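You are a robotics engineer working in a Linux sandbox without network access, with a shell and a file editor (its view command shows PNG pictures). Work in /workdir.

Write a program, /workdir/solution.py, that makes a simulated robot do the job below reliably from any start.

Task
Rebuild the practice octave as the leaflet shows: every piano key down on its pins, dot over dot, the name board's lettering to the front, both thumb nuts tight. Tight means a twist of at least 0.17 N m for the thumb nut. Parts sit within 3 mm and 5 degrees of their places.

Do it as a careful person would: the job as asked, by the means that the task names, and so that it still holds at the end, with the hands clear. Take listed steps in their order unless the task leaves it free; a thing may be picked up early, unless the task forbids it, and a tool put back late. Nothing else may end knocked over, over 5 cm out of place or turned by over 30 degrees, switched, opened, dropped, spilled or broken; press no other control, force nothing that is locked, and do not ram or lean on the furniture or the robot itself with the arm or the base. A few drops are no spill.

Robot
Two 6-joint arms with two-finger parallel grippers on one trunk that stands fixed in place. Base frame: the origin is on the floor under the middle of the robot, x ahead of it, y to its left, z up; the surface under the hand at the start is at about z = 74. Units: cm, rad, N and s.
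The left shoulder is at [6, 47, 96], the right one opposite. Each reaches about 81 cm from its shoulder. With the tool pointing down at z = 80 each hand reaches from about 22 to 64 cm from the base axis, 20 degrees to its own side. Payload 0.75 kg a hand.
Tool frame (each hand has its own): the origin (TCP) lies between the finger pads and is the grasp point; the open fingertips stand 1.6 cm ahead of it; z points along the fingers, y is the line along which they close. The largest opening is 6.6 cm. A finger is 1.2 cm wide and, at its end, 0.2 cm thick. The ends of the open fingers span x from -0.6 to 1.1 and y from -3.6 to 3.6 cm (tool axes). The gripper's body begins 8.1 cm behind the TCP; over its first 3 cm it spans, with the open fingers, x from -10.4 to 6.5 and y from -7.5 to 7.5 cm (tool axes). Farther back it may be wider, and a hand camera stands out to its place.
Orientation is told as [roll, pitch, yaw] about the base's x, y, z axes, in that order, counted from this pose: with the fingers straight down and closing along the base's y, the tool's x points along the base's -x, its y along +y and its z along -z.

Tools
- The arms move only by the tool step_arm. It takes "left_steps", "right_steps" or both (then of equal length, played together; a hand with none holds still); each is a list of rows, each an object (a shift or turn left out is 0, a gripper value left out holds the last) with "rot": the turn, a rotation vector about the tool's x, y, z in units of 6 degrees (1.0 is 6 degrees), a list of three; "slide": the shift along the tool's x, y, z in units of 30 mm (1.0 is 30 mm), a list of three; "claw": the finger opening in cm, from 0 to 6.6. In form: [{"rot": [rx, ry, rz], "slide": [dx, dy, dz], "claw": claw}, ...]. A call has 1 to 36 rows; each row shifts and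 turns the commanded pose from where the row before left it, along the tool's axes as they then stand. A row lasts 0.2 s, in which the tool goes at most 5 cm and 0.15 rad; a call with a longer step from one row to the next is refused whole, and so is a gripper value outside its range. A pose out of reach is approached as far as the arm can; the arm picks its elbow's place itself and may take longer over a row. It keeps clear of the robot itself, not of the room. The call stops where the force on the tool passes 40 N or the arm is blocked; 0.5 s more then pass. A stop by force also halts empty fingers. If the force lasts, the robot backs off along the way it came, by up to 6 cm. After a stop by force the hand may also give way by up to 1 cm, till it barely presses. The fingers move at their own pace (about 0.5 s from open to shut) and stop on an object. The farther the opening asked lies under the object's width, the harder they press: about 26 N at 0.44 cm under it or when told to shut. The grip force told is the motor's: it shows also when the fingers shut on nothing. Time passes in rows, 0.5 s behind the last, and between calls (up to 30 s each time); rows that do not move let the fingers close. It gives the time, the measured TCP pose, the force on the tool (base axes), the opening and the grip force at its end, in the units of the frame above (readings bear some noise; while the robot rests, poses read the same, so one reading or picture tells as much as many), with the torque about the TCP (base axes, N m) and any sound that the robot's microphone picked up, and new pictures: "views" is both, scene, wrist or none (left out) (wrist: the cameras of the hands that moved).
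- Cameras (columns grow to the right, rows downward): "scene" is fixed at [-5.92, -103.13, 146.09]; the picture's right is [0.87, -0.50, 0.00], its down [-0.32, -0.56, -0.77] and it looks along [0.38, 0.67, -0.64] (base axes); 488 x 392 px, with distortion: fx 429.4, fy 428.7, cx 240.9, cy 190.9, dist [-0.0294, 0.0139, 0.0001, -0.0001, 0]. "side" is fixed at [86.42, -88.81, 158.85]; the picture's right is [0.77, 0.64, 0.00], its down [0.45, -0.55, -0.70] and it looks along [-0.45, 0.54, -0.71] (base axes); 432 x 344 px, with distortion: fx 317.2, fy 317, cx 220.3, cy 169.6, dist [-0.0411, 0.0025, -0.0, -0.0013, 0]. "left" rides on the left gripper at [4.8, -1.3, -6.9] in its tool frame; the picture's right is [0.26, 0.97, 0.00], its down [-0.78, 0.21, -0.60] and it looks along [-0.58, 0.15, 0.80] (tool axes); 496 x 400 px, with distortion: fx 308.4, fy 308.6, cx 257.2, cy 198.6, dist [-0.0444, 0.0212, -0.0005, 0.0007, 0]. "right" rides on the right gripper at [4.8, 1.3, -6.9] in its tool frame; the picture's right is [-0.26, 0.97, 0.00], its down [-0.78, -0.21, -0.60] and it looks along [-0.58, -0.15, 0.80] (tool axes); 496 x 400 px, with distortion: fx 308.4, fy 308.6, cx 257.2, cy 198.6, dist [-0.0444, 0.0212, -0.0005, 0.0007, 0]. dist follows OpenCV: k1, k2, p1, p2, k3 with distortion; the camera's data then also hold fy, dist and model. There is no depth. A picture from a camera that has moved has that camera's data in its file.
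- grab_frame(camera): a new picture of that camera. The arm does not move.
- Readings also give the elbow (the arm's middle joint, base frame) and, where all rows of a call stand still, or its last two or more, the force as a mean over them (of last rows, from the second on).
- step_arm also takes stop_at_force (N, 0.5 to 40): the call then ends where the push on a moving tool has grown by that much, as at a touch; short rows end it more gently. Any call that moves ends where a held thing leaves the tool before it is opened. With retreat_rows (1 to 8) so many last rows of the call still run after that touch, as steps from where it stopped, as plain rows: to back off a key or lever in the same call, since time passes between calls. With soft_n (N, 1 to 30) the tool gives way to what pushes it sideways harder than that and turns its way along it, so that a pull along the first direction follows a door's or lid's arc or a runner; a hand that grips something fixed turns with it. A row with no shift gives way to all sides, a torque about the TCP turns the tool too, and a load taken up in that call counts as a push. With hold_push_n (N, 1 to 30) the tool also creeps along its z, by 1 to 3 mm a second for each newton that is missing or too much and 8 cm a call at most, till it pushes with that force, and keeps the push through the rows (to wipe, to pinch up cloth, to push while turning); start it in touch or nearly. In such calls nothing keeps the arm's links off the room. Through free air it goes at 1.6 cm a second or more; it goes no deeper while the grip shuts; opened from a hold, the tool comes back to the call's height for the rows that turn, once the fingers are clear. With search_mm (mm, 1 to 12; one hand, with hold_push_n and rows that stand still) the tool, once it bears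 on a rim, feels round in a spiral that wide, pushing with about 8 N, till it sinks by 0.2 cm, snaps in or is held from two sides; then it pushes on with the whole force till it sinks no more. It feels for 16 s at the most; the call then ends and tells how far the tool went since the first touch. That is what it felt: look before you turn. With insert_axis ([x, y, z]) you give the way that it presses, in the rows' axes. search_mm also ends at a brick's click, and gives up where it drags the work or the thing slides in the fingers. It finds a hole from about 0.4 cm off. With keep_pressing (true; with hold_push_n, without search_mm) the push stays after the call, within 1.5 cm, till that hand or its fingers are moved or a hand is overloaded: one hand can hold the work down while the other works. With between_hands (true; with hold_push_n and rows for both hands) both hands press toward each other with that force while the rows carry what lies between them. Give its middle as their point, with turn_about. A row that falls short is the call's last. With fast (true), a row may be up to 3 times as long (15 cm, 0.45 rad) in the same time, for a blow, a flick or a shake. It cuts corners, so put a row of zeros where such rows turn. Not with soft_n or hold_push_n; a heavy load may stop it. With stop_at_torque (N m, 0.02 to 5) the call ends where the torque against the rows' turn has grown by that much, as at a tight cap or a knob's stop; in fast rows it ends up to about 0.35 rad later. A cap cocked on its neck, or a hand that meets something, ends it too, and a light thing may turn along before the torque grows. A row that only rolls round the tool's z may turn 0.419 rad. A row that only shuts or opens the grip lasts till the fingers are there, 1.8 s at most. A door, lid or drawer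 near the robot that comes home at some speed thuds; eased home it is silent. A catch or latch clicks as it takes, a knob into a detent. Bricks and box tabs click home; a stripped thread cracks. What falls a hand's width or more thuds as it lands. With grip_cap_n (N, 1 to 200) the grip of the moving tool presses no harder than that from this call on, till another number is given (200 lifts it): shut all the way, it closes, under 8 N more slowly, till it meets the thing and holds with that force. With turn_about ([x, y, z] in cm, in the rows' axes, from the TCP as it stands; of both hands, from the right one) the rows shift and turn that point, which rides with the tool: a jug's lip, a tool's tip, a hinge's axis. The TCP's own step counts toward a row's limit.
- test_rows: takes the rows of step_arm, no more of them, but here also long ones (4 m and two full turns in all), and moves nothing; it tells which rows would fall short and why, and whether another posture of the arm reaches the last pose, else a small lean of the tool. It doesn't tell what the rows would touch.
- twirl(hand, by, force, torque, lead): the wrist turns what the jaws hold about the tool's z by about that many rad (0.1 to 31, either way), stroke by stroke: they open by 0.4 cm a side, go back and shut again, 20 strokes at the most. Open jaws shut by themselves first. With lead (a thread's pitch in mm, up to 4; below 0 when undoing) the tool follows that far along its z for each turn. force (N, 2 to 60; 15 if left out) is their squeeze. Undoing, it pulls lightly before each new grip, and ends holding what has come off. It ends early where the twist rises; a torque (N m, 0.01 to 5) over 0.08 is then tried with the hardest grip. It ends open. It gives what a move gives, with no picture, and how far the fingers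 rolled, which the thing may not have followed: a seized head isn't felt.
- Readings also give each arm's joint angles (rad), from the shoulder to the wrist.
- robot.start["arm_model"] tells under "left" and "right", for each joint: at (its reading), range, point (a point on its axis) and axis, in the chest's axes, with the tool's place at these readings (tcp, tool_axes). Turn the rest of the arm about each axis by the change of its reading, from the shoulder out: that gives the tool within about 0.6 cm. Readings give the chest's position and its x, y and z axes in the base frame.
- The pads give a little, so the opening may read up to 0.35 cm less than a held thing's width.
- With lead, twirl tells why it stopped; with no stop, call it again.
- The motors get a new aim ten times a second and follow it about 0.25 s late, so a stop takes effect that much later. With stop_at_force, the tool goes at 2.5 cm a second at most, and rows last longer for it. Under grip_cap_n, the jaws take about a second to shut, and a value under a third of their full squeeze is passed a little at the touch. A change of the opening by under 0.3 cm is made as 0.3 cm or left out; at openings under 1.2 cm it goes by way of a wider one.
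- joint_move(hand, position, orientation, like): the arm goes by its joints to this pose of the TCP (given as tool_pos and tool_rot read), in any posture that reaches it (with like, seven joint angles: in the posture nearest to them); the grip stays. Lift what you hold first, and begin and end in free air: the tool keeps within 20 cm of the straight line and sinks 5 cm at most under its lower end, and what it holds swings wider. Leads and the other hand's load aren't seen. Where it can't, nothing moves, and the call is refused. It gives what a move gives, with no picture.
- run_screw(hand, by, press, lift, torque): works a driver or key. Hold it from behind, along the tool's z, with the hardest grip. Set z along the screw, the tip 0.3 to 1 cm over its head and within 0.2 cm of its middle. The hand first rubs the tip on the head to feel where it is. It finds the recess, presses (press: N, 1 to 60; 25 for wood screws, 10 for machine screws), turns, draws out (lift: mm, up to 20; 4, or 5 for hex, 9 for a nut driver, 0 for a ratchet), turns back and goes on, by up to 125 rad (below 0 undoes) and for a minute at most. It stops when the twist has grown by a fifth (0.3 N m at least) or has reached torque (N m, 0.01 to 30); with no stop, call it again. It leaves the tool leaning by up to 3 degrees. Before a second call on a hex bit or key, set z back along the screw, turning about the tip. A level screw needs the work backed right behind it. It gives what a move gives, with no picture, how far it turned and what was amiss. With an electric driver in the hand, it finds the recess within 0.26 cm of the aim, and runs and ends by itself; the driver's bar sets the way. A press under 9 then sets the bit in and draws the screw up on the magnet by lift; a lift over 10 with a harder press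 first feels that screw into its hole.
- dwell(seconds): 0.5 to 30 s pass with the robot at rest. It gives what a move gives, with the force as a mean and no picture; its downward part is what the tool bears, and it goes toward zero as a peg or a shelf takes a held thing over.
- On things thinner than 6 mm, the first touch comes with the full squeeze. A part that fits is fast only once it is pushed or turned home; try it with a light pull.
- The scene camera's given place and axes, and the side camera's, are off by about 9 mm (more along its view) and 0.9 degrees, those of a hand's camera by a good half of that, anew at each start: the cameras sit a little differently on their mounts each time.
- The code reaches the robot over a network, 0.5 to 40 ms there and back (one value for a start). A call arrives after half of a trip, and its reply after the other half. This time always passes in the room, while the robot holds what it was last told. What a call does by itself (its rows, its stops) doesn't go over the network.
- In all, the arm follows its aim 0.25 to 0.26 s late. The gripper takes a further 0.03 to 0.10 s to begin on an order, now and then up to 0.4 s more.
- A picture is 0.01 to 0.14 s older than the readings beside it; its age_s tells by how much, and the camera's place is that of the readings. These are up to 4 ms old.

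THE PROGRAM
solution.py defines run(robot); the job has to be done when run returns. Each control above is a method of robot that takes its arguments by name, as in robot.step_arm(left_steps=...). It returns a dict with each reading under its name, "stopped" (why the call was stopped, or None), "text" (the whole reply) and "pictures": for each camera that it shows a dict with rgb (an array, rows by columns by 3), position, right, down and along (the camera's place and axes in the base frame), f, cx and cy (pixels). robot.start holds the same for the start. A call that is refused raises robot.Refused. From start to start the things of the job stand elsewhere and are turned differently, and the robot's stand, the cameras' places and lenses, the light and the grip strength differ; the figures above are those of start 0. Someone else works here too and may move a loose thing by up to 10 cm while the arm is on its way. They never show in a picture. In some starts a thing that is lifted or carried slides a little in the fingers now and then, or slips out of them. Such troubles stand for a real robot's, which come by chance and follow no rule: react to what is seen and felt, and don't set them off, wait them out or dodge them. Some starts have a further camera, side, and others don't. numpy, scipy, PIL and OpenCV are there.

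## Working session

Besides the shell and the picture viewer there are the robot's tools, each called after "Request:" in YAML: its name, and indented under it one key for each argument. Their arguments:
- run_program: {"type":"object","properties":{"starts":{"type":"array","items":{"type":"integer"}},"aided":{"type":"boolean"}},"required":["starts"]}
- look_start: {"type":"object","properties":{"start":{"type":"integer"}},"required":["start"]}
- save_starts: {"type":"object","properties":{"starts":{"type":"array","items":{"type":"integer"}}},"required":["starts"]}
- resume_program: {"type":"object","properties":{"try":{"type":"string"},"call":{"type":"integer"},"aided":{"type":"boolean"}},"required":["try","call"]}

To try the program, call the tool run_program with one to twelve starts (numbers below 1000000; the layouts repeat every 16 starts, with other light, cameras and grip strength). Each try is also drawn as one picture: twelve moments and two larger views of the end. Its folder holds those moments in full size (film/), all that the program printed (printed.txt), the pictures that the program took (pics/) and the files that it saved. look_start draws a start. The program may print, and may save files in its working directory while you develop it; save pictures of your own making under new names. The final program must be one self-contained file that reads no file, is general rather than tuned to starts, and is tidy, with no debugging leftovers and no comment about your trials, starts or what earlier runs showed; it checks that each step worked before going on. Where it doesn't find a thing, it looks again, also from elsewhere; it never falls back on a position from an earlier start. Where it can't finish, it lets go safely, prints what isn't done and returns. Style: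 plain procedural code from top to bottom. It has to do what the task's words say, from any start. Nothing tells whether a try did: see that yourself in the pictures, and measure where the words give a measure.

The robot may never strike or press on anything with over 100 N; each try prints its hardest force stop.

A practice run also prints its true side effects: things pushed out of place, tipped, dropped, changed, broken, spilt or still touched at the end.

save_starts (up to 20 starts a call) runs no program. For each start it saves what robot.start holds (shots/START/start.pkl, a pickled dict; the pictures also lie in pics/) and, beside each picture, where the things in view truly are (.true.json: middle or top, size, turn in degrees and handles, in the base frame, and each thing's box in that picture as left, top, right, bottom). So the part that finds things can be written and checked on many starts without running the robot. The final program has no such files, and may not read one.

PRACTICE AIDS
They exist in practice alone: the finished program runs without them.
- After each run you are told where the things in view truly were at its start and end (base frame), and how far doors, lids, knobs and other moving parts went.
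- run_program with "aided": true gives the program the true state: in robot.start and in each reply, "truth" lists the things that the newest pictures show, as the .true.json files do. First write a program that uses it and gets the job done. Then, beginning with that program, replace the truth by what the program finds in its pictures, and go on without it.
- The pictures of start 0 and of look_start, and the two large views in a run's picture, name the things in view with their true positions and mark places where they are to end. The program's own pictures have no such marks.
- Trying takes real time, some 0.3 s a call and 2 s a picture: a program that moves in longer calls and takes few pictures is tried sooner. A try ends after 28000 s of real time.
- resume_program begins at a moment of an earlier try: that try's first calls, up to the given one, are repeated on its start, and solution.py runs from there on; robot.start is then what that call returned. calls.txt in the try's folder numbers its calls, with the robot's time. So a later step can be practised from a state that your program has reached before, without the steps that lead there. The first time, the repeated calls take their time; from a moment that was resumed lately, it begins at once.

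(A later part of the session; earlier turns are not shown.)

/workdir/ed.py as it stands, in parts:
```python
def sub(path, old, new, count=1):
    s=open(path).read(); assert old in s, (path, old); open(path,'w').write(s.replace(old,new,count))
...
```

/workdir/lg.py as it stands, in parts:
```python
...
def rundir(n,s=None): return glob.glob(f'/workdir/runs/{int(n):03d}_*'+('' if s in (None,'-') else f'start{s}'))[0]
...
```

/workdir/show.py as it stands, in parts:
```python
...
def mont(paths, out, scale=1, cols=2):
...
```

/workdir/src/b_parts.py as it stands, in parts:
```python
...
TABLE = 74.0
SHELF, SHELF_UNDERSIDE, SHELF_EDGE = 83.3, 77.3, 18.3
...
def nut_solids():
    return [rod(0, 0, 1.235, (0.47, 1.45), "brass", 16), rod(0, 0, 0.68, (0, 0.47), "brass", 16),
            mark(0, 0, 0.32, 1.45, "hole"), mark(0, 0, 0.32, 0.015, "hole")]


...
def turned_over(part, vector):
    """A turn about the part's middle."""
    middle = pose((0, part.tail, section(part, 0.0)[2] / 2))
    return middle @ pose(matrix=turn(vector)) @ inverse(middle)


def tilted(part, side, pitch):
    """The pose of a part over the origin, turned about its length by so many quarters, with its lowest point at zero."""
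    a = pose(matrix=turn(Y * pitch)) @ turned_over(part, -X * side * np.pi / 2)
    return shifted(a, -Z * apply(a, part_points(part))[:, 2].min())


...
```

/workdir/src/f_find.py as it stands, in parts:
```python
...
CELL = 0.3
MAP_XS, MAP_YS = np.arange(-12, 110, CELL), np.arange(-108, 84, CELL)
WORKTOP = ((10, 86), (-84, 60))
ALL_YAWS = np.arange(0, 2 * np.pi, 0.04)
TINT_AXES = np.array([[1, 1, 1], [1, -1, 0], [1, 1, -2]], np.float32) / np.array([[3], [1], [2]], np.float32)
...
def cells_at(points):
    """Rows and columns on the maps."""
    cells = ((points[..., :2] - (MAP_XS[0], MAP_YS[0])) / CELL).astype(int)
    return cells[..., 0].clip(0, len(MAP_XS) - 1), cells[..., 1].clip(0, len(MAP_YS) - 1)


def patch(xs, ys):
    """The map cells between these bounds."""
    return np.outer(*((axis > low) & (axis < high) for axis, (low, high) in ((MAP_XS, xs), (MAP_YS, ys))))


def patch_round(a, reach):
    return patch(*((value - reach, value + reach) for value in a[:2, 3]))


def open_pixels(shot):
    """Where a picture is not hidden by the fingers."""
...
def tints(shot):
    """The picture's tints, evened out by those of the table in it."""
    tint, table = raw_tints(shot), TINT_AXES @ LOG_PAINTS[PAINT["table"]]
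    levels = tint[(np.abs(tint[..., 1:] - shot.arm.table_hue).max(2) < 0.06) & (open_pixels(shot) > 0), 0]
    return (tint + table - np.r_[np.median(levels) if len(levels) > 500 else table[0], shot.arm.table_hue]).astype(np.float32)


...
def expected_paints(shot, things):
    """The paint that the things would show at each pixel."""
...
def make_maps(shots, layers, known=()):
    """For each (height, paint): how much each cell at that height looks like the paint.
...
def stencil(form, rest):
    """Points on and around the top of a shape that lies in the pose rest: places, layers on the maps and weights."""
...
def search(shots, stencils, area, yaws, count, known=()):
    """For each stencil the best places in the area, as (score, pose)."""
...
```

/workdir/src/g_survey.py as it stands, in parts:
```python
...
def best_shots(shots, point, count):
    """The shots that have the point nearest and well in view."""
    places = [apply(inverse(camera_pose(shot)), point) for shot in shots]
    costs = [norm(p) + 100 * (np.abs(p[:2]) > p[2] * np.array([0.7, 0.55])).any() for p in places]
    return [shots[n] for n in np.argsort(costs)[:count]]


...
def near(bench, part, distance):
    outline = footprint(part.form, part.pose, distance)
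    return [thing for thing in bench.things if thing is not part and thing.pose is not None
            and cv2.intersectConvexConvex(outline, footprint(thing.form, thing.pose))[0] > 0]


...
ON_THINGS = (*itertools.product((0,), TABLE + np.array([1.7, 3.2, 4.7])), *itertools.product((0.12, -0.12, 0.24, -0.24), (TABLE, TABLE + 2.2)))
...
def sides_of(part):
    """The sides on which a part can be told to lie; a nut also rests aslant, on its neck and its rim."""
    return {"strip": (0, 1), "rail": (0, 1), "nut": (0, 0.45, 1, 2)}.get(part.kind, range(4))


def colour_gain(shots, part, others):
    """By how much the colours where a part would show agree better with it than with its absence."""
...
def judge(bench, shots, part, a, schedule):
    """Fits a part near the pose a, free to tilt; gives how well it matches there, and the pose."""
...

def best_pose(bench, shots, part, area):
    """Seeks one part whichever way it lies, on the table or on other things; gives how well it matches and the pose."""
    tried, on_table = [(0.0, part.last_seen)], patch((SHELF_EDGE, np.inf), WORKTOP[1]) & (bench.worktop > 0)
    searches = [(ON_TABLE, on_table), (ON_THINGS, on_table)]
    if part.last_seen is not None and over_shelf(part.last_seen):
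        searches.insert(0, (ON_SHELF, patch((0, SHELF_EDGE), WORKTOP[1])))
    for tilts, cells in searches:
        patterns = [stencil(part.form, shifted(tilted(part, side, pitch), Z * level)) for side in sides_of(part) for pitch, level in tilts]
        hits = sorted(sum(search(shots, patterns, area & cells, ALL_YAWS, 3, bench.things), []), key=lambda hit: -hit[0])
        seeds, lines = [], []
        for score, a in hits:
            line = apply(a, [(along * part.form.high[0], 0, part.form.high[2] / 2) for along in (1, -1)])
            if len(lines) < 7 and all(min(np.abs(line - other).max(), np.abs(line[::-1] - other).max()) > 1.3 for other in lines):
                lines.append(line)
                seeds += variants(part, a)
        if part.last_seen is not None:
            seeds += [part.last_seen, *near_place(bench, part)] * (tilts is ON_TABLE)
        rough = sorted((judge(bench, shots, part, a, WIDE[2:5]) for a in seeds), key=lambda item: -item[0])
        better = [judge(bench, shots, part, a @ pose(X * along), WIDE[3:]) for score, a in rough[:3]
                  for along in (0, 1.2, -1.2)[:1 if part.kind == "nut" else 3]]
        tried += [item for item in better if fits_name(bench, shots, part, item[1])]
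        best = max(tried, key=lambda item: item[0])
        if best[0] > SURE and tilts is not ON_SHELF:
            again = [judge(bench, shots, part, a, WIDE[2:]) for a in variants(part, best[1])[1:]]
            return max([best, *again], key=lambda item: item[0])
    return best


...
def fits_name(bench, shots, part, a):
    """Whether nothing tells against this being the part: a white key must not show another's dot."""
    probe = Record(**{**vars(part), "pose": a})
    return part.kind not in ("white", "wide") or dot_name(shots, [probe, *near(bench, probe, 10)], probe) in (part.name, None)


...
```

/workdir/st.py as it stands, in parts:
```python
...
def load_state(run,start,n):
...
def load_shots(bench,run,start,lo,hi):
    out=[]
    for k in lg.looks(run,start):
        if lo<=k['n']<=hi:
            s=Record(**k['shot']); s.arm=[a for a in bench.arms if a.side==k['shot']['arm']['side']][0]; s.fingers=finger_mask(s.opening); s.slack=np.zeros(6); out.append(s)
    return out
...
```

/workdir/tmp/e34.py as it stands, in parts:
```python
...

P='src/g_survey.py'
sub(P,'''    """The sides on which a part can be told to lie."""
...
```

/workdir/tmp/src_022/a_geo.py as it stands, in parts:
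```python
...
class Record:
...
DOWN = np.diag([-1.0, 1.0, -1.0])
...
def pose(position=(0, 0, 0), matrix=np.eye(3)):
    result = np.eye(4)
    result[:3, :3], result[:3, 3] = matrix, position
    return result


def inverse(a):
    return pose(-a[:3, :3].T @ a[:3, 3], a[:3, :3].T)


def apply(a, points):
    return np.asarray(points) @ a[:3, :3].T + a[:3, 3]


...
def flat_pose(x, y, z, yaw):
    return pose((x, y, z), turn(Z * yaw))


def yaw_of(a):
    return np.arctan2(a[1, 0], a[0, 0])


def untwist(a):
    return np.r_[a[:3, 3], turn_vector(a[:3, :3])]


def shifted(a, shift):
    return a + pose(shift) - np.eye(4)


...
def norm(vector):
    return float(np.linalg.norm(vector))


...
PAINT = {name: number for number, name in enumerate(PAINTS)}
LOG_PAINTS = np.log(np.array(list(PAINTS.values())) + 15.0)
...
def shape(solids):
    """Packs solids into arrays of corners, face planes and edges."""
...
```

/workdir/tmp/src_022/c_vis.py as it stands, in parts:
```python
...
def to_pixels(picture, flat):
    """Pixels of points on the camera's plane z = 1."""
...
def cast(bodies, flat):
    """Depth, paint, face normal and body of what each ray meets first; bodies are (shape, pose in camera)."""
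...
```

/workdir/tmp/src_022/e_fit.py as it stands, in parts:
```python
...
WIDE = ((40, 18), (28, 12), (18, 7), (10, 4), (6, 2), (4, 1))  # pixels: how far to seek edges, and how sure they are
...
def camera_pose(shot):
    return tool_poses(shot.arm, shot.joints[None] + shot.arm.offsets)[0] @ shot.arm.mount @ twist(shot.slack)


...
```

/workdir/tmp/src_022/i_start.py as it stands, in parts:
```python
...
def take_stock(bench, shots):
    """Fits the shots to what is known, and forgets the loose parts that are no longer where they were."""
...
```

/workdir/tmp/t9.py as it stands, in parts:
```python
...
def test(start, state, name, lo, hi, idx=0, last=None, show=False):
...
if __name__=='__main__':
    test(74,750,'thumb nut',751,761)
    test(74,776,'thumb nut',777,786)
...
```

```bash
cd /workdir && sed -n 60,146p src/c_vis.py; cat src/e_fit.py; grep -n "PAINTS = " -A8 src/a_geo.py; cat > tmp/t10.py <<'E'
exec(open('tmp/t9.py').read().split("if __name__")[0])
b=load_state(22,77,930)
for t in b.things:
    if t.kind=='nut': t.solids=nut_solids(); t.form=shape(t.solids)
p=b.parts[18]; S=load_shots(b,22,77,931,941); take_stock(b,S)
print(b.frame.pose[:3,3])
for dx,dy in ((23.6,8.4),(23.3,8.8),(24,8)):
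    a=b.frame.pose@pose((dx,dy,4.65))@turned_over(p,X*np.pi)
    sc,a2=judge(b,S,p,a,WIDE[2:]); probe=Record(**{**vars(p),'pose':a2})
    print(sc,(inverse(b.frame.pose)@a2)[:3,3],a2[2,:3],colour_gain(best_shots(S,a2[:3,3],4),probe,near(b,probe,6)))
for s in S:
    pts=apply(inverse(camera_pose(s))@a2,[(0.9,0,0.47),(0,0.9,0.47),(-0.9,0,0.47),(0,-.9,.47),(0,.5,0),(2,0,1.4),(-2,0,1.4)])
    print(cv2.remap(tints(s),*to_pixels(s.picture,(pts[:,:2]/pts[:,2:])[None]),cv2.INTER_LINEAR)[0].round(2).tolist())
print(TINT_AXES@LOG_PAINTS[PAINT['brass']],TINT_AXES@LOG_PAINTS[PAINT['wood']])
E
python - < tmp/t10.py
```

```text
def edge_points(form, a, spacing):
    """Points in the camera's frame along those edges of a shape that face it, evenly spaced in the picture."""
    facing = form.faces @ inverse(a)[:, 3] > 0
    chosen = np.flatnonzero(np.where(form.sharp, facing.any(1), facing[:, 0] != facing[:, 1]))
    ends = apply(a, form.ends[chosen])
    walls = np.array([[1, 0, 0.9], [-1, 0, 0.9], [0, 1, 0.72], [0, -1, 0.72], [0, 0, 1]])
    first, last = ends[:, 0] @ walls.T - 0.2, ends[:, 1] @ walls.T - 0.2
    crossing = first / np.where(np.abs(first - last) < 1e-9, 1e-9, first - last)
    begin = np.where(first < 0, np.where(last < 0, 2, crossing), 0).max(1)
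    end = np.where(last < 0, crossing, 1).min(1)
    kept = begin < end
    chosen, ends, begin, end = chosen[kept], ends[kept], begin[kept], end[kept]
    along = ends[:, 1] - ends[:, 0]
    p, q = ends[:, 0] + begin[:, None] * along, ends[:, 0] + end[:, None] * along
    span = q[:, :2] / q[:, 2:] - p[:, :2] / p[:, 2:]
    length = np.linalg.norm(span, axis=1)
    counts = (np.minimum(2 * length / spacing, length / spacing + 1.5) + (chosen * 0.618) % 1).astype(int)
    edge = np.repeat(np.arange(len(counts)), counts)
    share = (np.arange(len(edge)) - np.repeat(np.cumsum(counts) - counts, counts) + 0.5) / counts[edge]
    share = share * p[edge, 2] / (share * p[edge, 2] + (1 - share) * q[edge, 2])
    across = np.c_[-span[edge, 1], span[edge, 0]] / length[edge, None]
    return p[edge] + share[:, None] * (q - p)[edge], across, chosen[edge]


def find_edges(picture, bodies, sought, reach, up, spacing=6.0, masks=()):
    """For points on the visible edges of the sought bodies: the likeliest edges in the picture across them."""
    pixel = 1 / picture["f"]
    found = [edge_points(*bodies[n], spacing * pixel) for n in sought]
    points, across, edge = (np.concatenate(column) for column in zip(*found))
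    body = np.concatenate([np.full(len(item[0]), n) for n, item in zip(sought, found)])
    flat, count = points[:, :2] / points[:, 2:], len(points)
    met = cast(bodies, np.concatenate([flat - 1.6 * pixel * across, flat + 1.6 * pixel * across, flat]))
    one, two = slice(0, count), slice(count, 2 * count)
    paints = shaded(met, up)
    change = paints[two] - paints[one]
    shines = (met.paint[one] == PAINT["brass"]) != (met.paint[two] == PAINT["brass"])
    differs = (np.abs(change).max(1) > 0.2) | shines
    bends = (met.normal[one] * met.normal[two]).sum(1) < 0.75
    steps = np.abs(met.depth[one] - met.depth[two]) > 0.04 * points[:, 2]
    keep = (met.depth[2 * count:] > points[:, 2] - 0.08) & (differs | bends | steps)
    keep &= (met.body[one] == body) | (met.body[two] == body)
    if len(masks):
        keep &= cast(masks, flat).depth > points[:, 2]
    change = change[keep]
    seen = Record(points=points[keep], across=across[keep], flat=flat[keep], body=body[keep], edge=edge[keep],
                  clear=differs[keep], outline=(met.body[one] != met.body[two])[keep], inside=np.zeros(keep.sum(), bool),
                  offsets=np.zeros((keep.sum(), 4)), odds=np.zeros((keep.sum(), 4)))
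    if not keep.any():
        return seen

    stations = np.arange(-reach - 3, reach + 4)
    line = seen.flat[:, None] + stations[:, None] * pixel * seen.across[:, None]
    sideways = (seen.across[:, ::-1] * [pixel, -pixel])[:, None]
    profile, inside = colours_at(picture, line)
    for side in (-1.3, 1.3):
        profile += colours_at(picture, line + side * sideways)[0]
    profile /= 3
    slope = np.linalg.norm(profile[:, 4:-2] - profile[:, 2:-4], axis=2)
    logs = np.log(profile + 15)
    step = (logs[:, 5:-1] + logs[:, 6:] - logs[:, 1:-5] - logs[:, :-6]) / 2
    miss = step - change[:, None]
    spread = (0.22 ** 2 * np.ones((3, 3)) + 0.06 ** 2 * np.eye(3) + 0.35 ** 2 * change[:, :, None] * change[:, None, :]
              + shines[keep, None, None] * (GLEAM.T @ GLEAM))
    likeness = np.exp(-0.4 * np.einsum("nsi,nij,nsj->ns", miss, np.linalg.inv(spread), miss, optimize=True))
    contrast = (slope / (profile[:, 3:-3].mean(2) + 25)) ** 2
    odds = (likeness + 0.01) * contrast / (contrast + 0.2 ** 2) * (inside[:, :-6] & inside[:, 6:])
    odds[:, 1:-1] *= (slope[:, 1:-1] >= slope[:, :-2]) & (slope[:, 1:-1] > slope[:, 2:])
    best = 1 + np.argsort(-odds[:, 1:-1], axis=1)[:, :4]
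    before, peak, after = (np.take_along_axis(slope, best + k, 1) for k in (-1, 0, 1))
    seen.offsets = best - reach + np.clip(0.5 * (after - before) / (np.abs(2 * peak - before - after) + 1e-6), -1, 1)
    seen.odds = np.take_along_axis(odds, best, 1) * np.where(seen.clear, 1.0, 0.35)[:, None]
    seen.inside = inside[:, reach] & inside[:, reach + 6]
    return seen


def assign(seen, moved, blur):
    """Residuals and weights of edge points that have moved so many pixels, for a given uncertainty."""
    miss = seen.offsets - moved[:, None]
    odds = seen.odds * np.exp(-0.5 * (miss / blur) ** 2)
    total = odds.sum(1) + 1e-9
    return (odds * miss).sum(1) / total, total / (total + 0.08)


def edge_jacobian(points, across, focal, a):
    """Pixels across the edges per unit of a twist in the frame a (a pose in the camera's frame)."""
    slope = focal * np.c_[across, -(across * points[:, :2]).sum(1) / points[:, 2]] / points[:, 2:]
    return np.c_[slope @ a[:3, :3], np.cross(points - a[:3, 3], slope) @ a[:3, :3]]


# ---------------------------------------------------------------- fitting cameras and things to pictures

WIDE = ((40, 18), (28, 12), (18, 7), (10, 4), (6, 2), (4, 1))  # pixels: how far to seek edges, and how sure they are
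MEDIUM, FINE = WIDE[2:], WIDE[4:]
OFFSET_SPREAD = np.array([0.025, 0.012, 0.012, 0.05, 0.02, 0.03])
CAMERA_SPREAD = np.array([0.15, 0.15, 0.15, 0.004, 0.004, 0.004])


def lying(a, shift, yaw):
    """The spread of the pose a where it can only slide and turn on a level top."""
    upward = np.arange(3) == np.abs(a[2, :3]).argmax()
    return np.r_[np.where(upward, 1e-3, shift), np.where(upward, yaw, 1e-4)]


def take_shot(bench, arm):
    """The picture of this hand's camera in the last reply."""
    other = other_arm(bench, arm)
    return Record(picture=bench.reply["pictures"][arm.side], arm=arm, joints=arm.joints, opening=arm.opening,
                  fingers=finger_mask(arm.opening), other=(other.opening, other.pose), slack=np.zeros(6))


def camera_pose(shot):
    return tool_poses(shot.arm, shot.joints[None] + shot.arm.offsets)[0] @ shot.arm.mount @ twist(shot.slack)


def masks_in(shot):
    """The fingers of both hands, as shapes and poses in the camera's frame."""
    opening, a = shot.other
    return [(shot.fingers, inverse(shot.arm.mount)), (finger_mask(round(opening, 1)), inverse(camera_pose(shot)) @ a)]


def camera_jacobian(shot):
    """The camera's twist per unit of each joint's offset."""
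    poses = tool_poses(shot.arm, shot.joints + shot.arm.offsets + 1e-4 * np.eye(7, 6, -1)) @ shot.arm.mount
    return np.array([untwist(inverse(poses[0]) @ a) for a in poses[1:]]).T / 1e-4


def in_view(form, a):
    corners = apply(a, list(itertools.product(*zip(form.low, form.high))))
    walls = np.array([[1, 0, 0.9], [-1, 0, 0.9], [0, 1, 0.72], [0, -1, 0.72]])
    return (corners @ walls.T > 0).any(0).all()


def bodies_in(shot, things):
    """Those of the things that may show in a shot, and their shapes and poses in the camera's frame."""
    view = inverse(camera_pose(shot))
    placed = {thing: inverse(shot.arm.mount) @ thing.grip if thing.holder is shot.arm else view @ thing.pose
              for thing in things if thing.pose is not None}
    shown = [thing for thing, a in placed.items() if in_view(thing.form, a)]
    return shown, [(thing.form, placed[thing]) for thing in shown]


def refine(shots, things, spreads, schedule, arms=(), slack=CAMERA_SPREAD):
    """Shifts the cameras, the things named in spreads and the arms' joint offsets till the edges match.

    With no slack the cameras stay as they are, and the other things count only for what they hide.

    Gives for each thing the number of its clear edge points, and the share of them that were found,
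    lengthwise or crosswise, whichever is less. Fitted parts go and count with the frame.
    """
    cameras = [] if slack is None else shots
    unknowns = [*arms, *cameras, *spreads]
    columns = {unknown: np.arange(6) + 6 * n for n, unknown in enumerate(unknowns)}
    firmness = np.concatenate([OFFSET_SPREAD] * len(arms) + [slack] * len(cameras) + list(spreads.values())) ** -2.0
    strayed = np.concatenate([arm.offsets for arm in arms] + [shot.slack for shot in cameras] + [np.zeros(6)] * len(spreads))
    leaders = {thing: thing.base if thing.base in things and thing not in spreads else thing for thing in things}
    for reach, blur in schedule:
        terms = []
        for shot in shots:
            shown, bodies = bodies_in(shot, things)
            sought = [n for n, thing in enumerate(shown) if cameras or thing in spreads]
            if not sought:
                continue
            seen = find_edges(shot.picture, bodies, sought, reach, camera_pose(shot)[2, :3], masks=masks_in(shot))
            focal = shot.picture["f"]
            standing = np.array([thing.holder is not shot.arm for thing in shown])[seen.body, None]
            blocks = {shot: -edge_jacobian(seen.points, seen.across, focal, np.eye(4)) * standing} if cameras else {}
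            if shot.arm in arms:
                blocks[shot.arm] = blocks[shot] @ camera_jacobian(shot)
            for n, thing in enumerate(shown):
                if thing in spreads:
                    moved = np.array([leaders[other] is thing for other in shown])[seen.body, None]
                    blocks[thing] = edge_jacobian(seen.points, seen.across, focal, bodies[n][1]) * moved
            terms.append((seen, shown, bodies, np.hstack(list(blocks.values())), np.concatenate([columns[k] for k in blocks])))
        step = np.zeros(len(firmness))
        for spread in np.geomspace(blur, blur / 2, 5):
            normal, pull = np.diag(firmness), -firmness * (strayed + step)
            for seen, shown, bodies, jacobian, where in terms:
                miss, seen.found = assign(seen, jacobian @ step[where], spread)
                weighted = jacobian.T * seen.found / (4 * spread ** 2 + 1)
                normal[np.ix_(where, where)] += weighted @ jacobian
                pull[where] += weighted @ miss
            step += np.linalg.solve(normal, pull)
        strayed += step
        for arm in arms:
            arm.offsets = strayed[columns[arm]]
        for shot in cameras:
            shot.slack = strayed[columns[shot]]
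        for thing in spreads:
            thing.pose = thing.pose @ twist(step[columns[thing]])
            if thing.holder:
                thing.grip = thing.grip @ twist(step[columns[thing]])
        for thing, leader in leaders.items():
            if leader is not thing:
                thing.pose = leader.pose @ thing.place
    matches = {thing: Record(found=np.zeros(3), sought=np.zeros(3)) for thing in things}
    for seen, shown, bodies, jacobian, where in terms:
        for n, thing in enumerate(shown):
            own = np.array([thing in (other, leaders[other]) for other in shown])[seen.body] & seen.clear & seen.inside
            ways = edge_jacobian(seen.points[own], seen.across[own], 1, bodies[n][1])[:, :3] ** 2
            ways /= ways.sum(1, keepdims=True)
            matches[thing].found += seen.found[own] @ ways
            matches[thing].sought += ways.sum(0)
    for match in matches.values():
        match.share, match.count = (match.found / (match.sought + 1))[:2].min(), match.sought.sum()
        match.overall = match.found.sum() / (match.count + 8)
        match.good = match.overall > 0.18 and ((match.found + 1) / (match.sought + 3))[:2].min() > 0.2
    return matches


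def mount_in(shot):
    """Where the hand's camera sits on the tool, from the fingers' edges in one of its pictures."""
    picture, fingers = shot.picture, shape(finger_solids(shot.opening))
    axes = Rotation.from_matrix(np.array([picture["right"], picture["down"], picture["along"]]).T).as_matrix()
    told = mount = inverse(tool_poses(shot.arm, shot.joints[None])[0]) @ pose(picture["position"], axes)
    firmness = np.diag(0.5 / np.repeat([0.4, 0.01], 3) ** 2)
    for reach, blur in ((45, 20), *WIDE[1:]):
        seen = find_edges(picture, [(fingers, inverse(mount))], [0], reach, axes[2], 4.0)
        useful = seen.outline & seen.inside & (apply(mount, seen.points)[:, 2] > -3.6)
        jacobian = -edge_jacobian(seen.points, seen.across, picture["f"], np.eye(4))
        strayed, step = untwist(inverse(told) @ mount), np.zeros(6)
        for spread in np.geomspace(blur, blur / 2, 8):
            miss, found = assign(seen, jacobian @ step, spread)
            weighted = jacobian.T * found * useful / (4 * max(spread, 0.7) ** 2)
            step += np.linalg.solve(weighted @ jacobian + firmness, weighted @ miss - firmness @ (strayed + step))
        mount = mount @ twist(step)
    return untwist(mount)
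82:PAINTS = {  # of faces that look up
83-    "table": (86, 118, 95), "board": (182, 170, 113), "wood": (195, 198, 135), "white": (220, 263, 245),
84-    "black": (62, 70, 65), "mahogany": (101, 80, 67), "felt": (74, 107, 83), "steel": (195, 185, 135),
85-    "brass": (143, 136, 74), "hole": (62, 60, 42), "finger": (58, 62, 60), "shelf": (72, 82, 82),
86-    "crimson": (120, 48, 60),
87-    "red": (202, 88, 79), "orange": (222, 159, 79), "yellow": (221, 252, 88), "green": (80, 179, 93),
88-    "teal": (72, 190, 187), "blue": (74, 121, 224), "purple": (121, 91, 181), "pink": (222, 175, 210),
89-}
90-PAINT = {name: number for number, name in enumerate(PAINTS)}
91:LOG_PAINTS = np.log(np.array(list(PAINTS.values())) + 15.0)
92-
93-
94-def solid(points, paint, traced=True):
95-    """A convex solid; only the edges of traced solids are sought in pictures."""
96-    return Record(points=np.array(points, float), paint=PAINT[paint], traced=traced)
97-
98-
99-def box(xs, ys, zs, paint, traced=True):
[28.008 -3.484 74.   ]
0.6613240860683264 [23.288  7.907  6.112] [ 0.019  0.019 -1.   ] 0.28478808186188037
0.283577796300613 [22.998  8.801  5.899] [ 0.089  0.282 -0.955] 0.20347835209535475
0.21570321469003867 [23.771  8.075  6.136] [-0.44   0.207 -0.874] 0.15543215337609362
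[[4.480000019073486, 0.05999999865889549, 0.47999998927116394], [4.449999809265137, 0.05999999865889549, 0.4699999988079071], [4.420000076293945, 0.03999999910593033, 0.4000000059604645], [4.429999828338623, 0.05000000074505806, 0.4399999976158142], [4.489999771118164, 0.05000000074505806, 0.46000000834465027], [4.510000228881836, 0.05000000074505806, 0.46000000834465027], [4.800000190734863, 0.10000000149011612, 0.4000000059604645]]
[[4.449999809265137, 0.07000000029802322, 0.44999998807907104], [4.489999771118164, 0.09000000357627869, 0.5199999809265137], [4.610000133514404, 0.07999999821186066, 0.550000011920929], [4.570000171661377, 0.10000000149011612, 0.5400000214576721], [4.559999942779541, 0.07000000029802322, 0.49000000953674316], [4.21999979019165, 0.009999999776482582, 0.20999999344348907], [4.869999885559082, 0.09000000357627869, 0.4000000059604645]]
[[4.400000095367432, 0.05999999865889549, 0.4399999976158142], [4.53000020980835, 0.05000000074505806, 0.47999998927116394], [4.420000076293945, 0.03999999910593033, 0.36000001430511475], [4.369999885559082, 0.07000000029802322, 0.4399999976158142], [4.739999771118164, 0.05000000074505806, 0.4000000059604645], [4.389999866485596, 0.07999999821186066, 0.46000000834465027], [4.900000095367432, 0.10000000149011612, 0.4300000071525574]]
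[[4.519999980926514, 0.03999999910593033, 0.4699999988079071], [4.420000076293945, 0.05999999865889549, 0.44999998807907104], [4.480000019073486, 0.05000000074505806, 0.41999998688697815], [4.449999809265137, 0.05000000074505806, 0.4300000071525574], [4.510000228881836, 0.05000000074505806, 0.4399999976158142], [4.449999809265137, 0.019999999552965164, 0.3799999952316284], [4.829999923706055, 0.10000000149011612, 0.4300000071525574]]
[[4.320000171661377, 0.029999999329447746, 0.3700000047683716], [4.46999979019165, 0.05000000074505806, 0.4300000071525574], [4.440000057220459, 0.05000000074505806, 0.38999998569488525], [4.170000076293945, -0.019999999552965164, 0.17000000178813934], [4.53000020980835, 0.07000000029802322, 0.47999998927116394], [4.25, 0.029999999329447746, 0.3499999940395355], [4.849999904632568, 0.07999999821186066, 0.4099999964237213]]
[4.856 0.045 0.551] [ 5.24  -0.014  0.344]
```

```bash
cd /workdir && cat > tmp/e35.py <<'E'
from ed import *
sub('src/g_survey.py','''def best_pose(bench, shots, part, area):''','''def round_patches(bench, shots, area):
    """Poses on top of the frame where a round patch of a nut's size stands out from what is round it."""
    places = np.argwhere(area & patch_round(bench.frame.pose @ pose(X * 12), 15)) * CELL + (MAP_XS[0], MAP_YS[0])
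    if not len(places):
        return []
    met = cast([(thing.form, pose((0, 0, 9000), DOWN) @ thing.pose) for thing in [bench.frame, *bench.parts]
                if thing is bench.frame or thing.base], places * [-1, 1] / (9000 - TABLE - 4))
    places = np.c_[places, np.where(met.body < 0, TABLE, 9000 - met.depth)]
    ring, contrast = np.array([(np.cos(angle), np.sin(angle)) for angle in np.arange(16) * np.pi / 8]), 0
    for shot in shots:
        middles = apply(inverse(camera_pose(shot)), places + Z * 0.8)[:, None]
        pixels = [to_pixels(shot.picture, (middles[..., :2] + radius * ring) / np.maximum(middles[..., 2:], 0.1)) for radius in (0.8, 1.6)]
        steps = np.subtract(*(cv2.remap(tints(shot), *where, cv2.INTER_LINEAR) for where in pixels)) / (0.2, 0.06, 0.08)
        contrast += np.minimum(np.abs(np.median(steps, axis=1)).sum(1), 2) * cv2.remap(open_pixels(shot), *pixels[1], 0).min(1)
    found = []
    while len(found) < 12:
        found.append(pose(places[contrast.argmax()]))
        contrast[np.linalg.norm(places - found[-1][:3, 3], axis=1) < 1.5] = 0
    return found


def best_pose(bench, shots, part, area):''')
sub('src/g_survey.py','''        rough = sorted(''','''        if part.kind == "nut" and tilts is ON_THINGS:
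            seeds += [a @ tilted(part, side, 0) for a in round_patches(bench, shots, area) for side in (0, 1, 2)]
        rough = sorted(''')
E
python - < tmp/e35.py; cat > tmp/t10.py <<'E'
exec(open('tmp/t9.py').read().split("if __name__")[0])
b,S,p=test(77,930,'thumb nut',931,941)
p.pose=None
t=time.time()
for a in round_patches(b,S,patch_round(p.last_seen,18)): print((inverse(b.frame.pose)@a)[:3,3].round(1),end=' ')
print(time.time()-t)
E
python - < tmp/t10.py
```

```text
77 941 thumb nut 5 last [49.3  6.8 81.1] -> 0.66 [51.38  4.17 80.11] [ 0.02  0.02 -1.  ] 24
   adopted (array([51.38,  4.17, 80.11]), array([ 0.  , -0.03, -1.  ]), True, False)
   plan None 0
[23.2  7.6  4.6] [24.1 11.2  1.7] [22.9  7.9  1.7] [21.4 10.6  6.8] [22.6 10.3  1.7] [25.9  8.   1.7] [20.2 11.8  6.8] [17.2 11.2  1.7] [26.5  5.3 -0. ] [22.9  5.2  1.7] [26.2  6.5  1.7] [23.5  4.6  4.6] 0.08350491523742676
```

```bash
cd /workdir && cat > tmp/t10.py <<'E'
exec(open('tmp/t9.py').read().split("if __name__")[0])
b,S,p=test(79,95,'red key',96,106,show=True)
E
python - < tmp/t10.py
```

```text
79 106 red key 5 last [ 33.4 -37.2  74. ] -> 0.01 [37.53 -7.84 78.26] [ 0.09 -0.02  1.  ] 20
```

View /workdir/tmp/a.png

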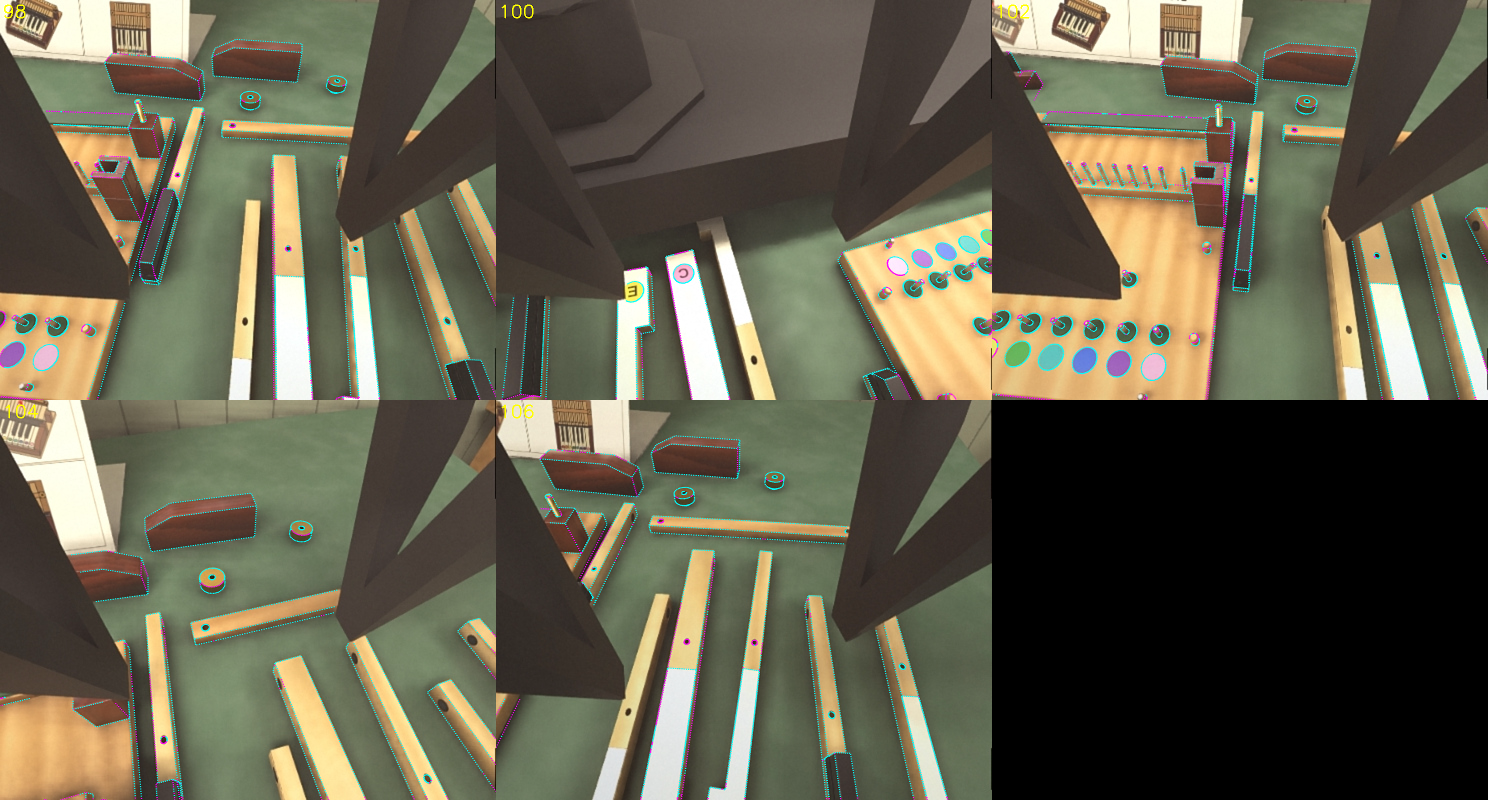

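```bash
cd /workdir && cat > tmp/t10.py <<'E'
exec(open('tmp/t9.py').read().split("if __name__")[0])
b=load_state(22,79,95); p=b.parts[0]; S=load_shots(b,22,79,96,106); take_stock(b,S)
print('pink',untwist(b.parts[7].pose), 'last', untwist(p.last_seen))
on_table = patch((SHELF_EDGE, np.inf), WORKTOP[1]) & (b.worktop > 0)
pats=[stencil(p.form, shifted(tilted(p, side, 0), Z * TABLE)) for side in sides_of(p)]
for side,h in enumerate(search(S,pats,patch_round(p.last_seen,18)&on_table,ALL_YAWS,3,b.things)):
    for sc,a in h: print(side,round(sc,2),a[:3,3].round(1),round(yaw_of(a),2))
for x in (25.4,26.4,27.4):
    a=flat_pose(x,-38.5,TABLE,yaw_of(p.last_seen))
    sc,a2=judge(b,S,p,a,WIDE[2:]); probe=Record(**{**vars(p),'pose':a2})
    print(sc,untwist(a2),colour_gain(best_shots(S,a2[:3,3],4),probe,near(b,probe,6)), b.worktop[cells_at(a2[:3,3])], fits_name(b,S,p,a2))
cv2.imwrite('tmp/b.png',np.rot90(b.worktop*255,2))
E
python - < tmp/t10.py
```

```text
pink [ 32.038 -41.273  74.     -0.     -0.      0.01 ] last [ 33.385 -37.248  74.     -0.     -0.     -0.004]
0 0.65 [ 22.8 -24.6  74. ] 0.04
0 0.61 [ 22.8 -22.2  74. ] 0.04
0 0.61 [ 23.1 -26.7  74. ] 0.24
1 0.67 [ 24.  -25.   75.1] 0.04
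1 0.65 [ 32.2 -21.8  75.1] -2.68
1 0.63 [ 22.5 -22.6  75.1] 0.04
2 0.65 [ 33.1 -22.2  75.8] 0.48
2 0.65 [ 22.9 -24.7  75.8] -3.08
2 0.63 [ 22.8 -21.7  75.8] -3.12
3 0.65 [ 22.7 -23.8  75.1] 0.08
3 0.63 [ 33.3 -23.4  75.1] -2.68
3 0.63 [ 23.6 -21.4  75.1] 0.08
0.5111546122217232 [ 25.996 -38.448  74.002   0.004  -0.003  -0.019] 0.5609066885236793 1 True
0.5116194585670888 [ 25.999 -38.447  73.998   0.005  -0.003  -0.019] 0.5608647974563276 1 True
0.512153481651225 [ 26.    -38.447  73.998   0.005  -0.003  -0.019] 0.5609191601150841 1 True
```

```bash
cd /workdir && cat > tmp/t11.py <<'E'
exec(open('tmp/t9.py').read().split("if __name__")[0])
def measured(b,S):
    out={}
    for s in S:
        e=expected_paints(s,b.things); t=tints(s); clear=open_pixels(s)>0
        for name in ('table','wood','board','white','black','mahogany','brass','shelf'):
            m=cv2.erode((e==PAINT[name]).astype(np.uint8),np.ones((7,7)))>0
            out.setdefault(name,[]).append(t[m&clear][::5])
    return {k:(np.percentile(np.vstack(v)[:,0],[25,50,75]).round(2),np.median(np.vstack(v),axis=0)[1:].round(2)) for k,v in out.items() if len(np.vstack(v))>30}
for name in ('wood','board','white','black','mahogany','brass'): print(name,(TINT_AXES@LOG_PAINTS[PAINT[name]]).round(2),end='; ')
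print()
for st in (72,73,74,75,77,78,79):
    cps=sorted(int(re.search(r'state_(\d+)',f).group(1)) for f in glob.glob(lg.rundir(22,st)+'/state_*'))
    b=load_state(22,st,cps[1]); S=load_shots(b,22,st,0,cps[1])
    for side in ('right','left'):
        SS=[s for s in S if s.arm.side==side][:6]
        m=measured(b,SS); print(st,side,SS[0].arm.table_hue.round(2),' '.join(f"{k}:{v[0][1]:.2f},{v[1][0]:.2f},{v[1][1]:.2f}" for k,v in m.items() if k not in('table','shelf')))
E
python - < tmp/t11.py
```

```text
wood [ 5.24 -0.01  0.34]; board [5.12 0.06 0.4 ]; white [ 5.55 -0.17 -0.02]; black [ 4.39 -0.1   0.01]; mahogany [4.57 0.2  0.25]; brass [4.86 0.05 0.55]; 
72 right [-0.14  0.06] wood:5.20,-0.00,0.33 board:5.11,0.07,0.39 white:5.51,-0.14,-0.01 black:4.16,-0.08,0.04 mahogany:4.34,0.18,0.26 brass:4.75,-0.02,0.50
72 left [-0.1   0.12] wood:5.16,-0.00,0.33 board:5.00,0.08,0.39 white:5.54,-0.16,-0.01 black:4.15,-0.06,0.07 mahogany:4.33,0.16,0.25 brass:4.90,-0.01,0.52
73 right [-0.1   0.14] wood:5.23,-0.00,0.34 board:5.14,0.07,0.41 white:5.51,-0.17,-0.04 black:4.22,-0.06,0.03 mahogany:4.43,0.21,0.27 brass:4.81,0.05,0.56
73 left [-0.12  0.14] wood:5.18,0.01,0.34 board:5.02,0.10,0.41 white:5.47,-0.15,-0.05 black:4.06,-0.05,0.04 mahogany:4.28,0.21,0.25
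74 right [-0.12  0.12] wood:5.18,-0.01,0.32 board:5.11,0.06,0.39 white:5.55,-0.16,-0.05 black:4.34,-0.08,0.02 mahogany:4.34,0.18,0.25 brass:4.80,0.02,0.50
74 left [-0.08  0.17] wood:5.16,-0.01,0.34 board:4.96,0.07,0.39 white:5.53,-0.15,0.02 black:4.15,-0.05,0.05 mahogany:4.31,0.17,0.24
75 right [-0.06  0.19] wood:5.19,-0.01,0.34 board:5.08,0.07,0.40 white:5.53,-0.19,0.01 black:4.32,-0.08,0.01 mahogany:4.45,0.18,0.24 brass:4.57,0.02,0.44
75 left [-0.09  0.15] wood:5.08,-0.00,0.34 board:4.97,0.07,0.40 white:5.54,-0.17,0.04 black:4.20,-0.09,0.03 mahogany:4.33,0.14,0.21
77 right [-0.1   0.17] wood:5.23,-0.00,0.34 board:5.10,0.08,0.39 white:5.53,-0.15,0.02 black:4.25,-0.07,0.00 mahogany:4.48,0.22,0.27 brass:4.61,0.04,0.44
77 left [-0.1   0.17] wood:5.18,-0.01,0.34 board:4.92,0.09,0.41 white:5.43,-0.17,-0.03 black:4.07,-0.06,0.01 mahogany:4.27,0.20,0.24
78 right [-0.15  0.08] wood:5.21,-0.01,0.35 board:5.09,0.08,0.41 white:5.45,-0.15,-0.04 black:4.14,-0.05,0.05 mahogany:4.27,0.23,0.30 brass:4.95,0.04,0.63
78 left [-0.18  0.05] wood:5.11,0.02,0.35 board:4.97,0.11,0.42 white:5.47,-0.14,-0.05 black:4.08,-0.04,0.06 mahogany:4.20,0.20,0.26
79 right [-0.1   0.17] wood:5.19,-0.01,0.34 board:5.13,0.07,0.40 white:5.43,-0.17,-0.11 black:4.24,-0.07,0.01 mahogany:4.33,0.22,0.26 brass:4.90,0.06,0.58
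79 left [-0.08  0.19] wood:5.13,-0.00,0.34 board:5.05,0.10,0.42 white:5.42,-0.20,-0.13 black:4.10,-0.06,0.02 mahogany:4.24,0.21,0.26
```

```bash
cd /workdir && cat > tmp/t10.py <<'E'
exec(open('tmp/t9.py').read().split("if __name__")[0])
b=load_state(22,79,95); p=b.parts[0]; S=load_shots(b,22,79,96,106); take_stock(b,S)
st=stencil(p.form, shifted(tilted(p, 0, 0), Z * TABLE)); layers=sorted(set(st.layers)); maps=make_maps(S,layers,b.things)
print(layers)
for a in (flat_pose(26,-38.45,0,-.02), flat_pose(22.8,-24.6,0,.04)):
    pts=apply(a,np.c_[st.points,np.zeros(len(st.points))]); v=np.array([maps[layers.index(l)][cells_at(q)] for l,q in zip(st.layers,pts)])
    print(v@st.weights,{l:(round(float(v[[k==l for k in st.layers]].mean()),2),sum(k==l for k in st.layers)) for l in layers})
r=slice(*np.searchsorted(MAP_XS,(8,55))); c=slice(*np.searchsorted(MAP_YS,(-55,-10)))
ims=[cv2.cvtColor((np.rot90(m[r,c],2).clip(0,1)*255).astype(np.uint8),cv2.COLOR_GRAY2BGR) for m in maps]
mont(ims,'tmp/a.png',2,len(ims))
E
python - < tmp/t10.py
```

```text
[(np.float64(75.8), 'red'), (np.float64(75.8), 'table'), (np.float64(75.8), 'white'), (np.float64(75.8), 'wood')]
0.53468084 {(np.float64(75.8), 'red'): (0.4, 3), (np.float64(75.8), 'table'): (0.55, 73), (np.float64(75.8), 'white'): (0.53, 35), (np.float64(75.8), 'wood'): (0.52, 33)}
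0.61909896 {(np.float64(75.8), 'red'): (0.4, 3), (np.float64(75.8), 'table'): (0.76, 73), (np.float64(75.8), 'white'): (0.4, 35), (np.float64(75.8), 'wood'): (0.71, 33)}
```

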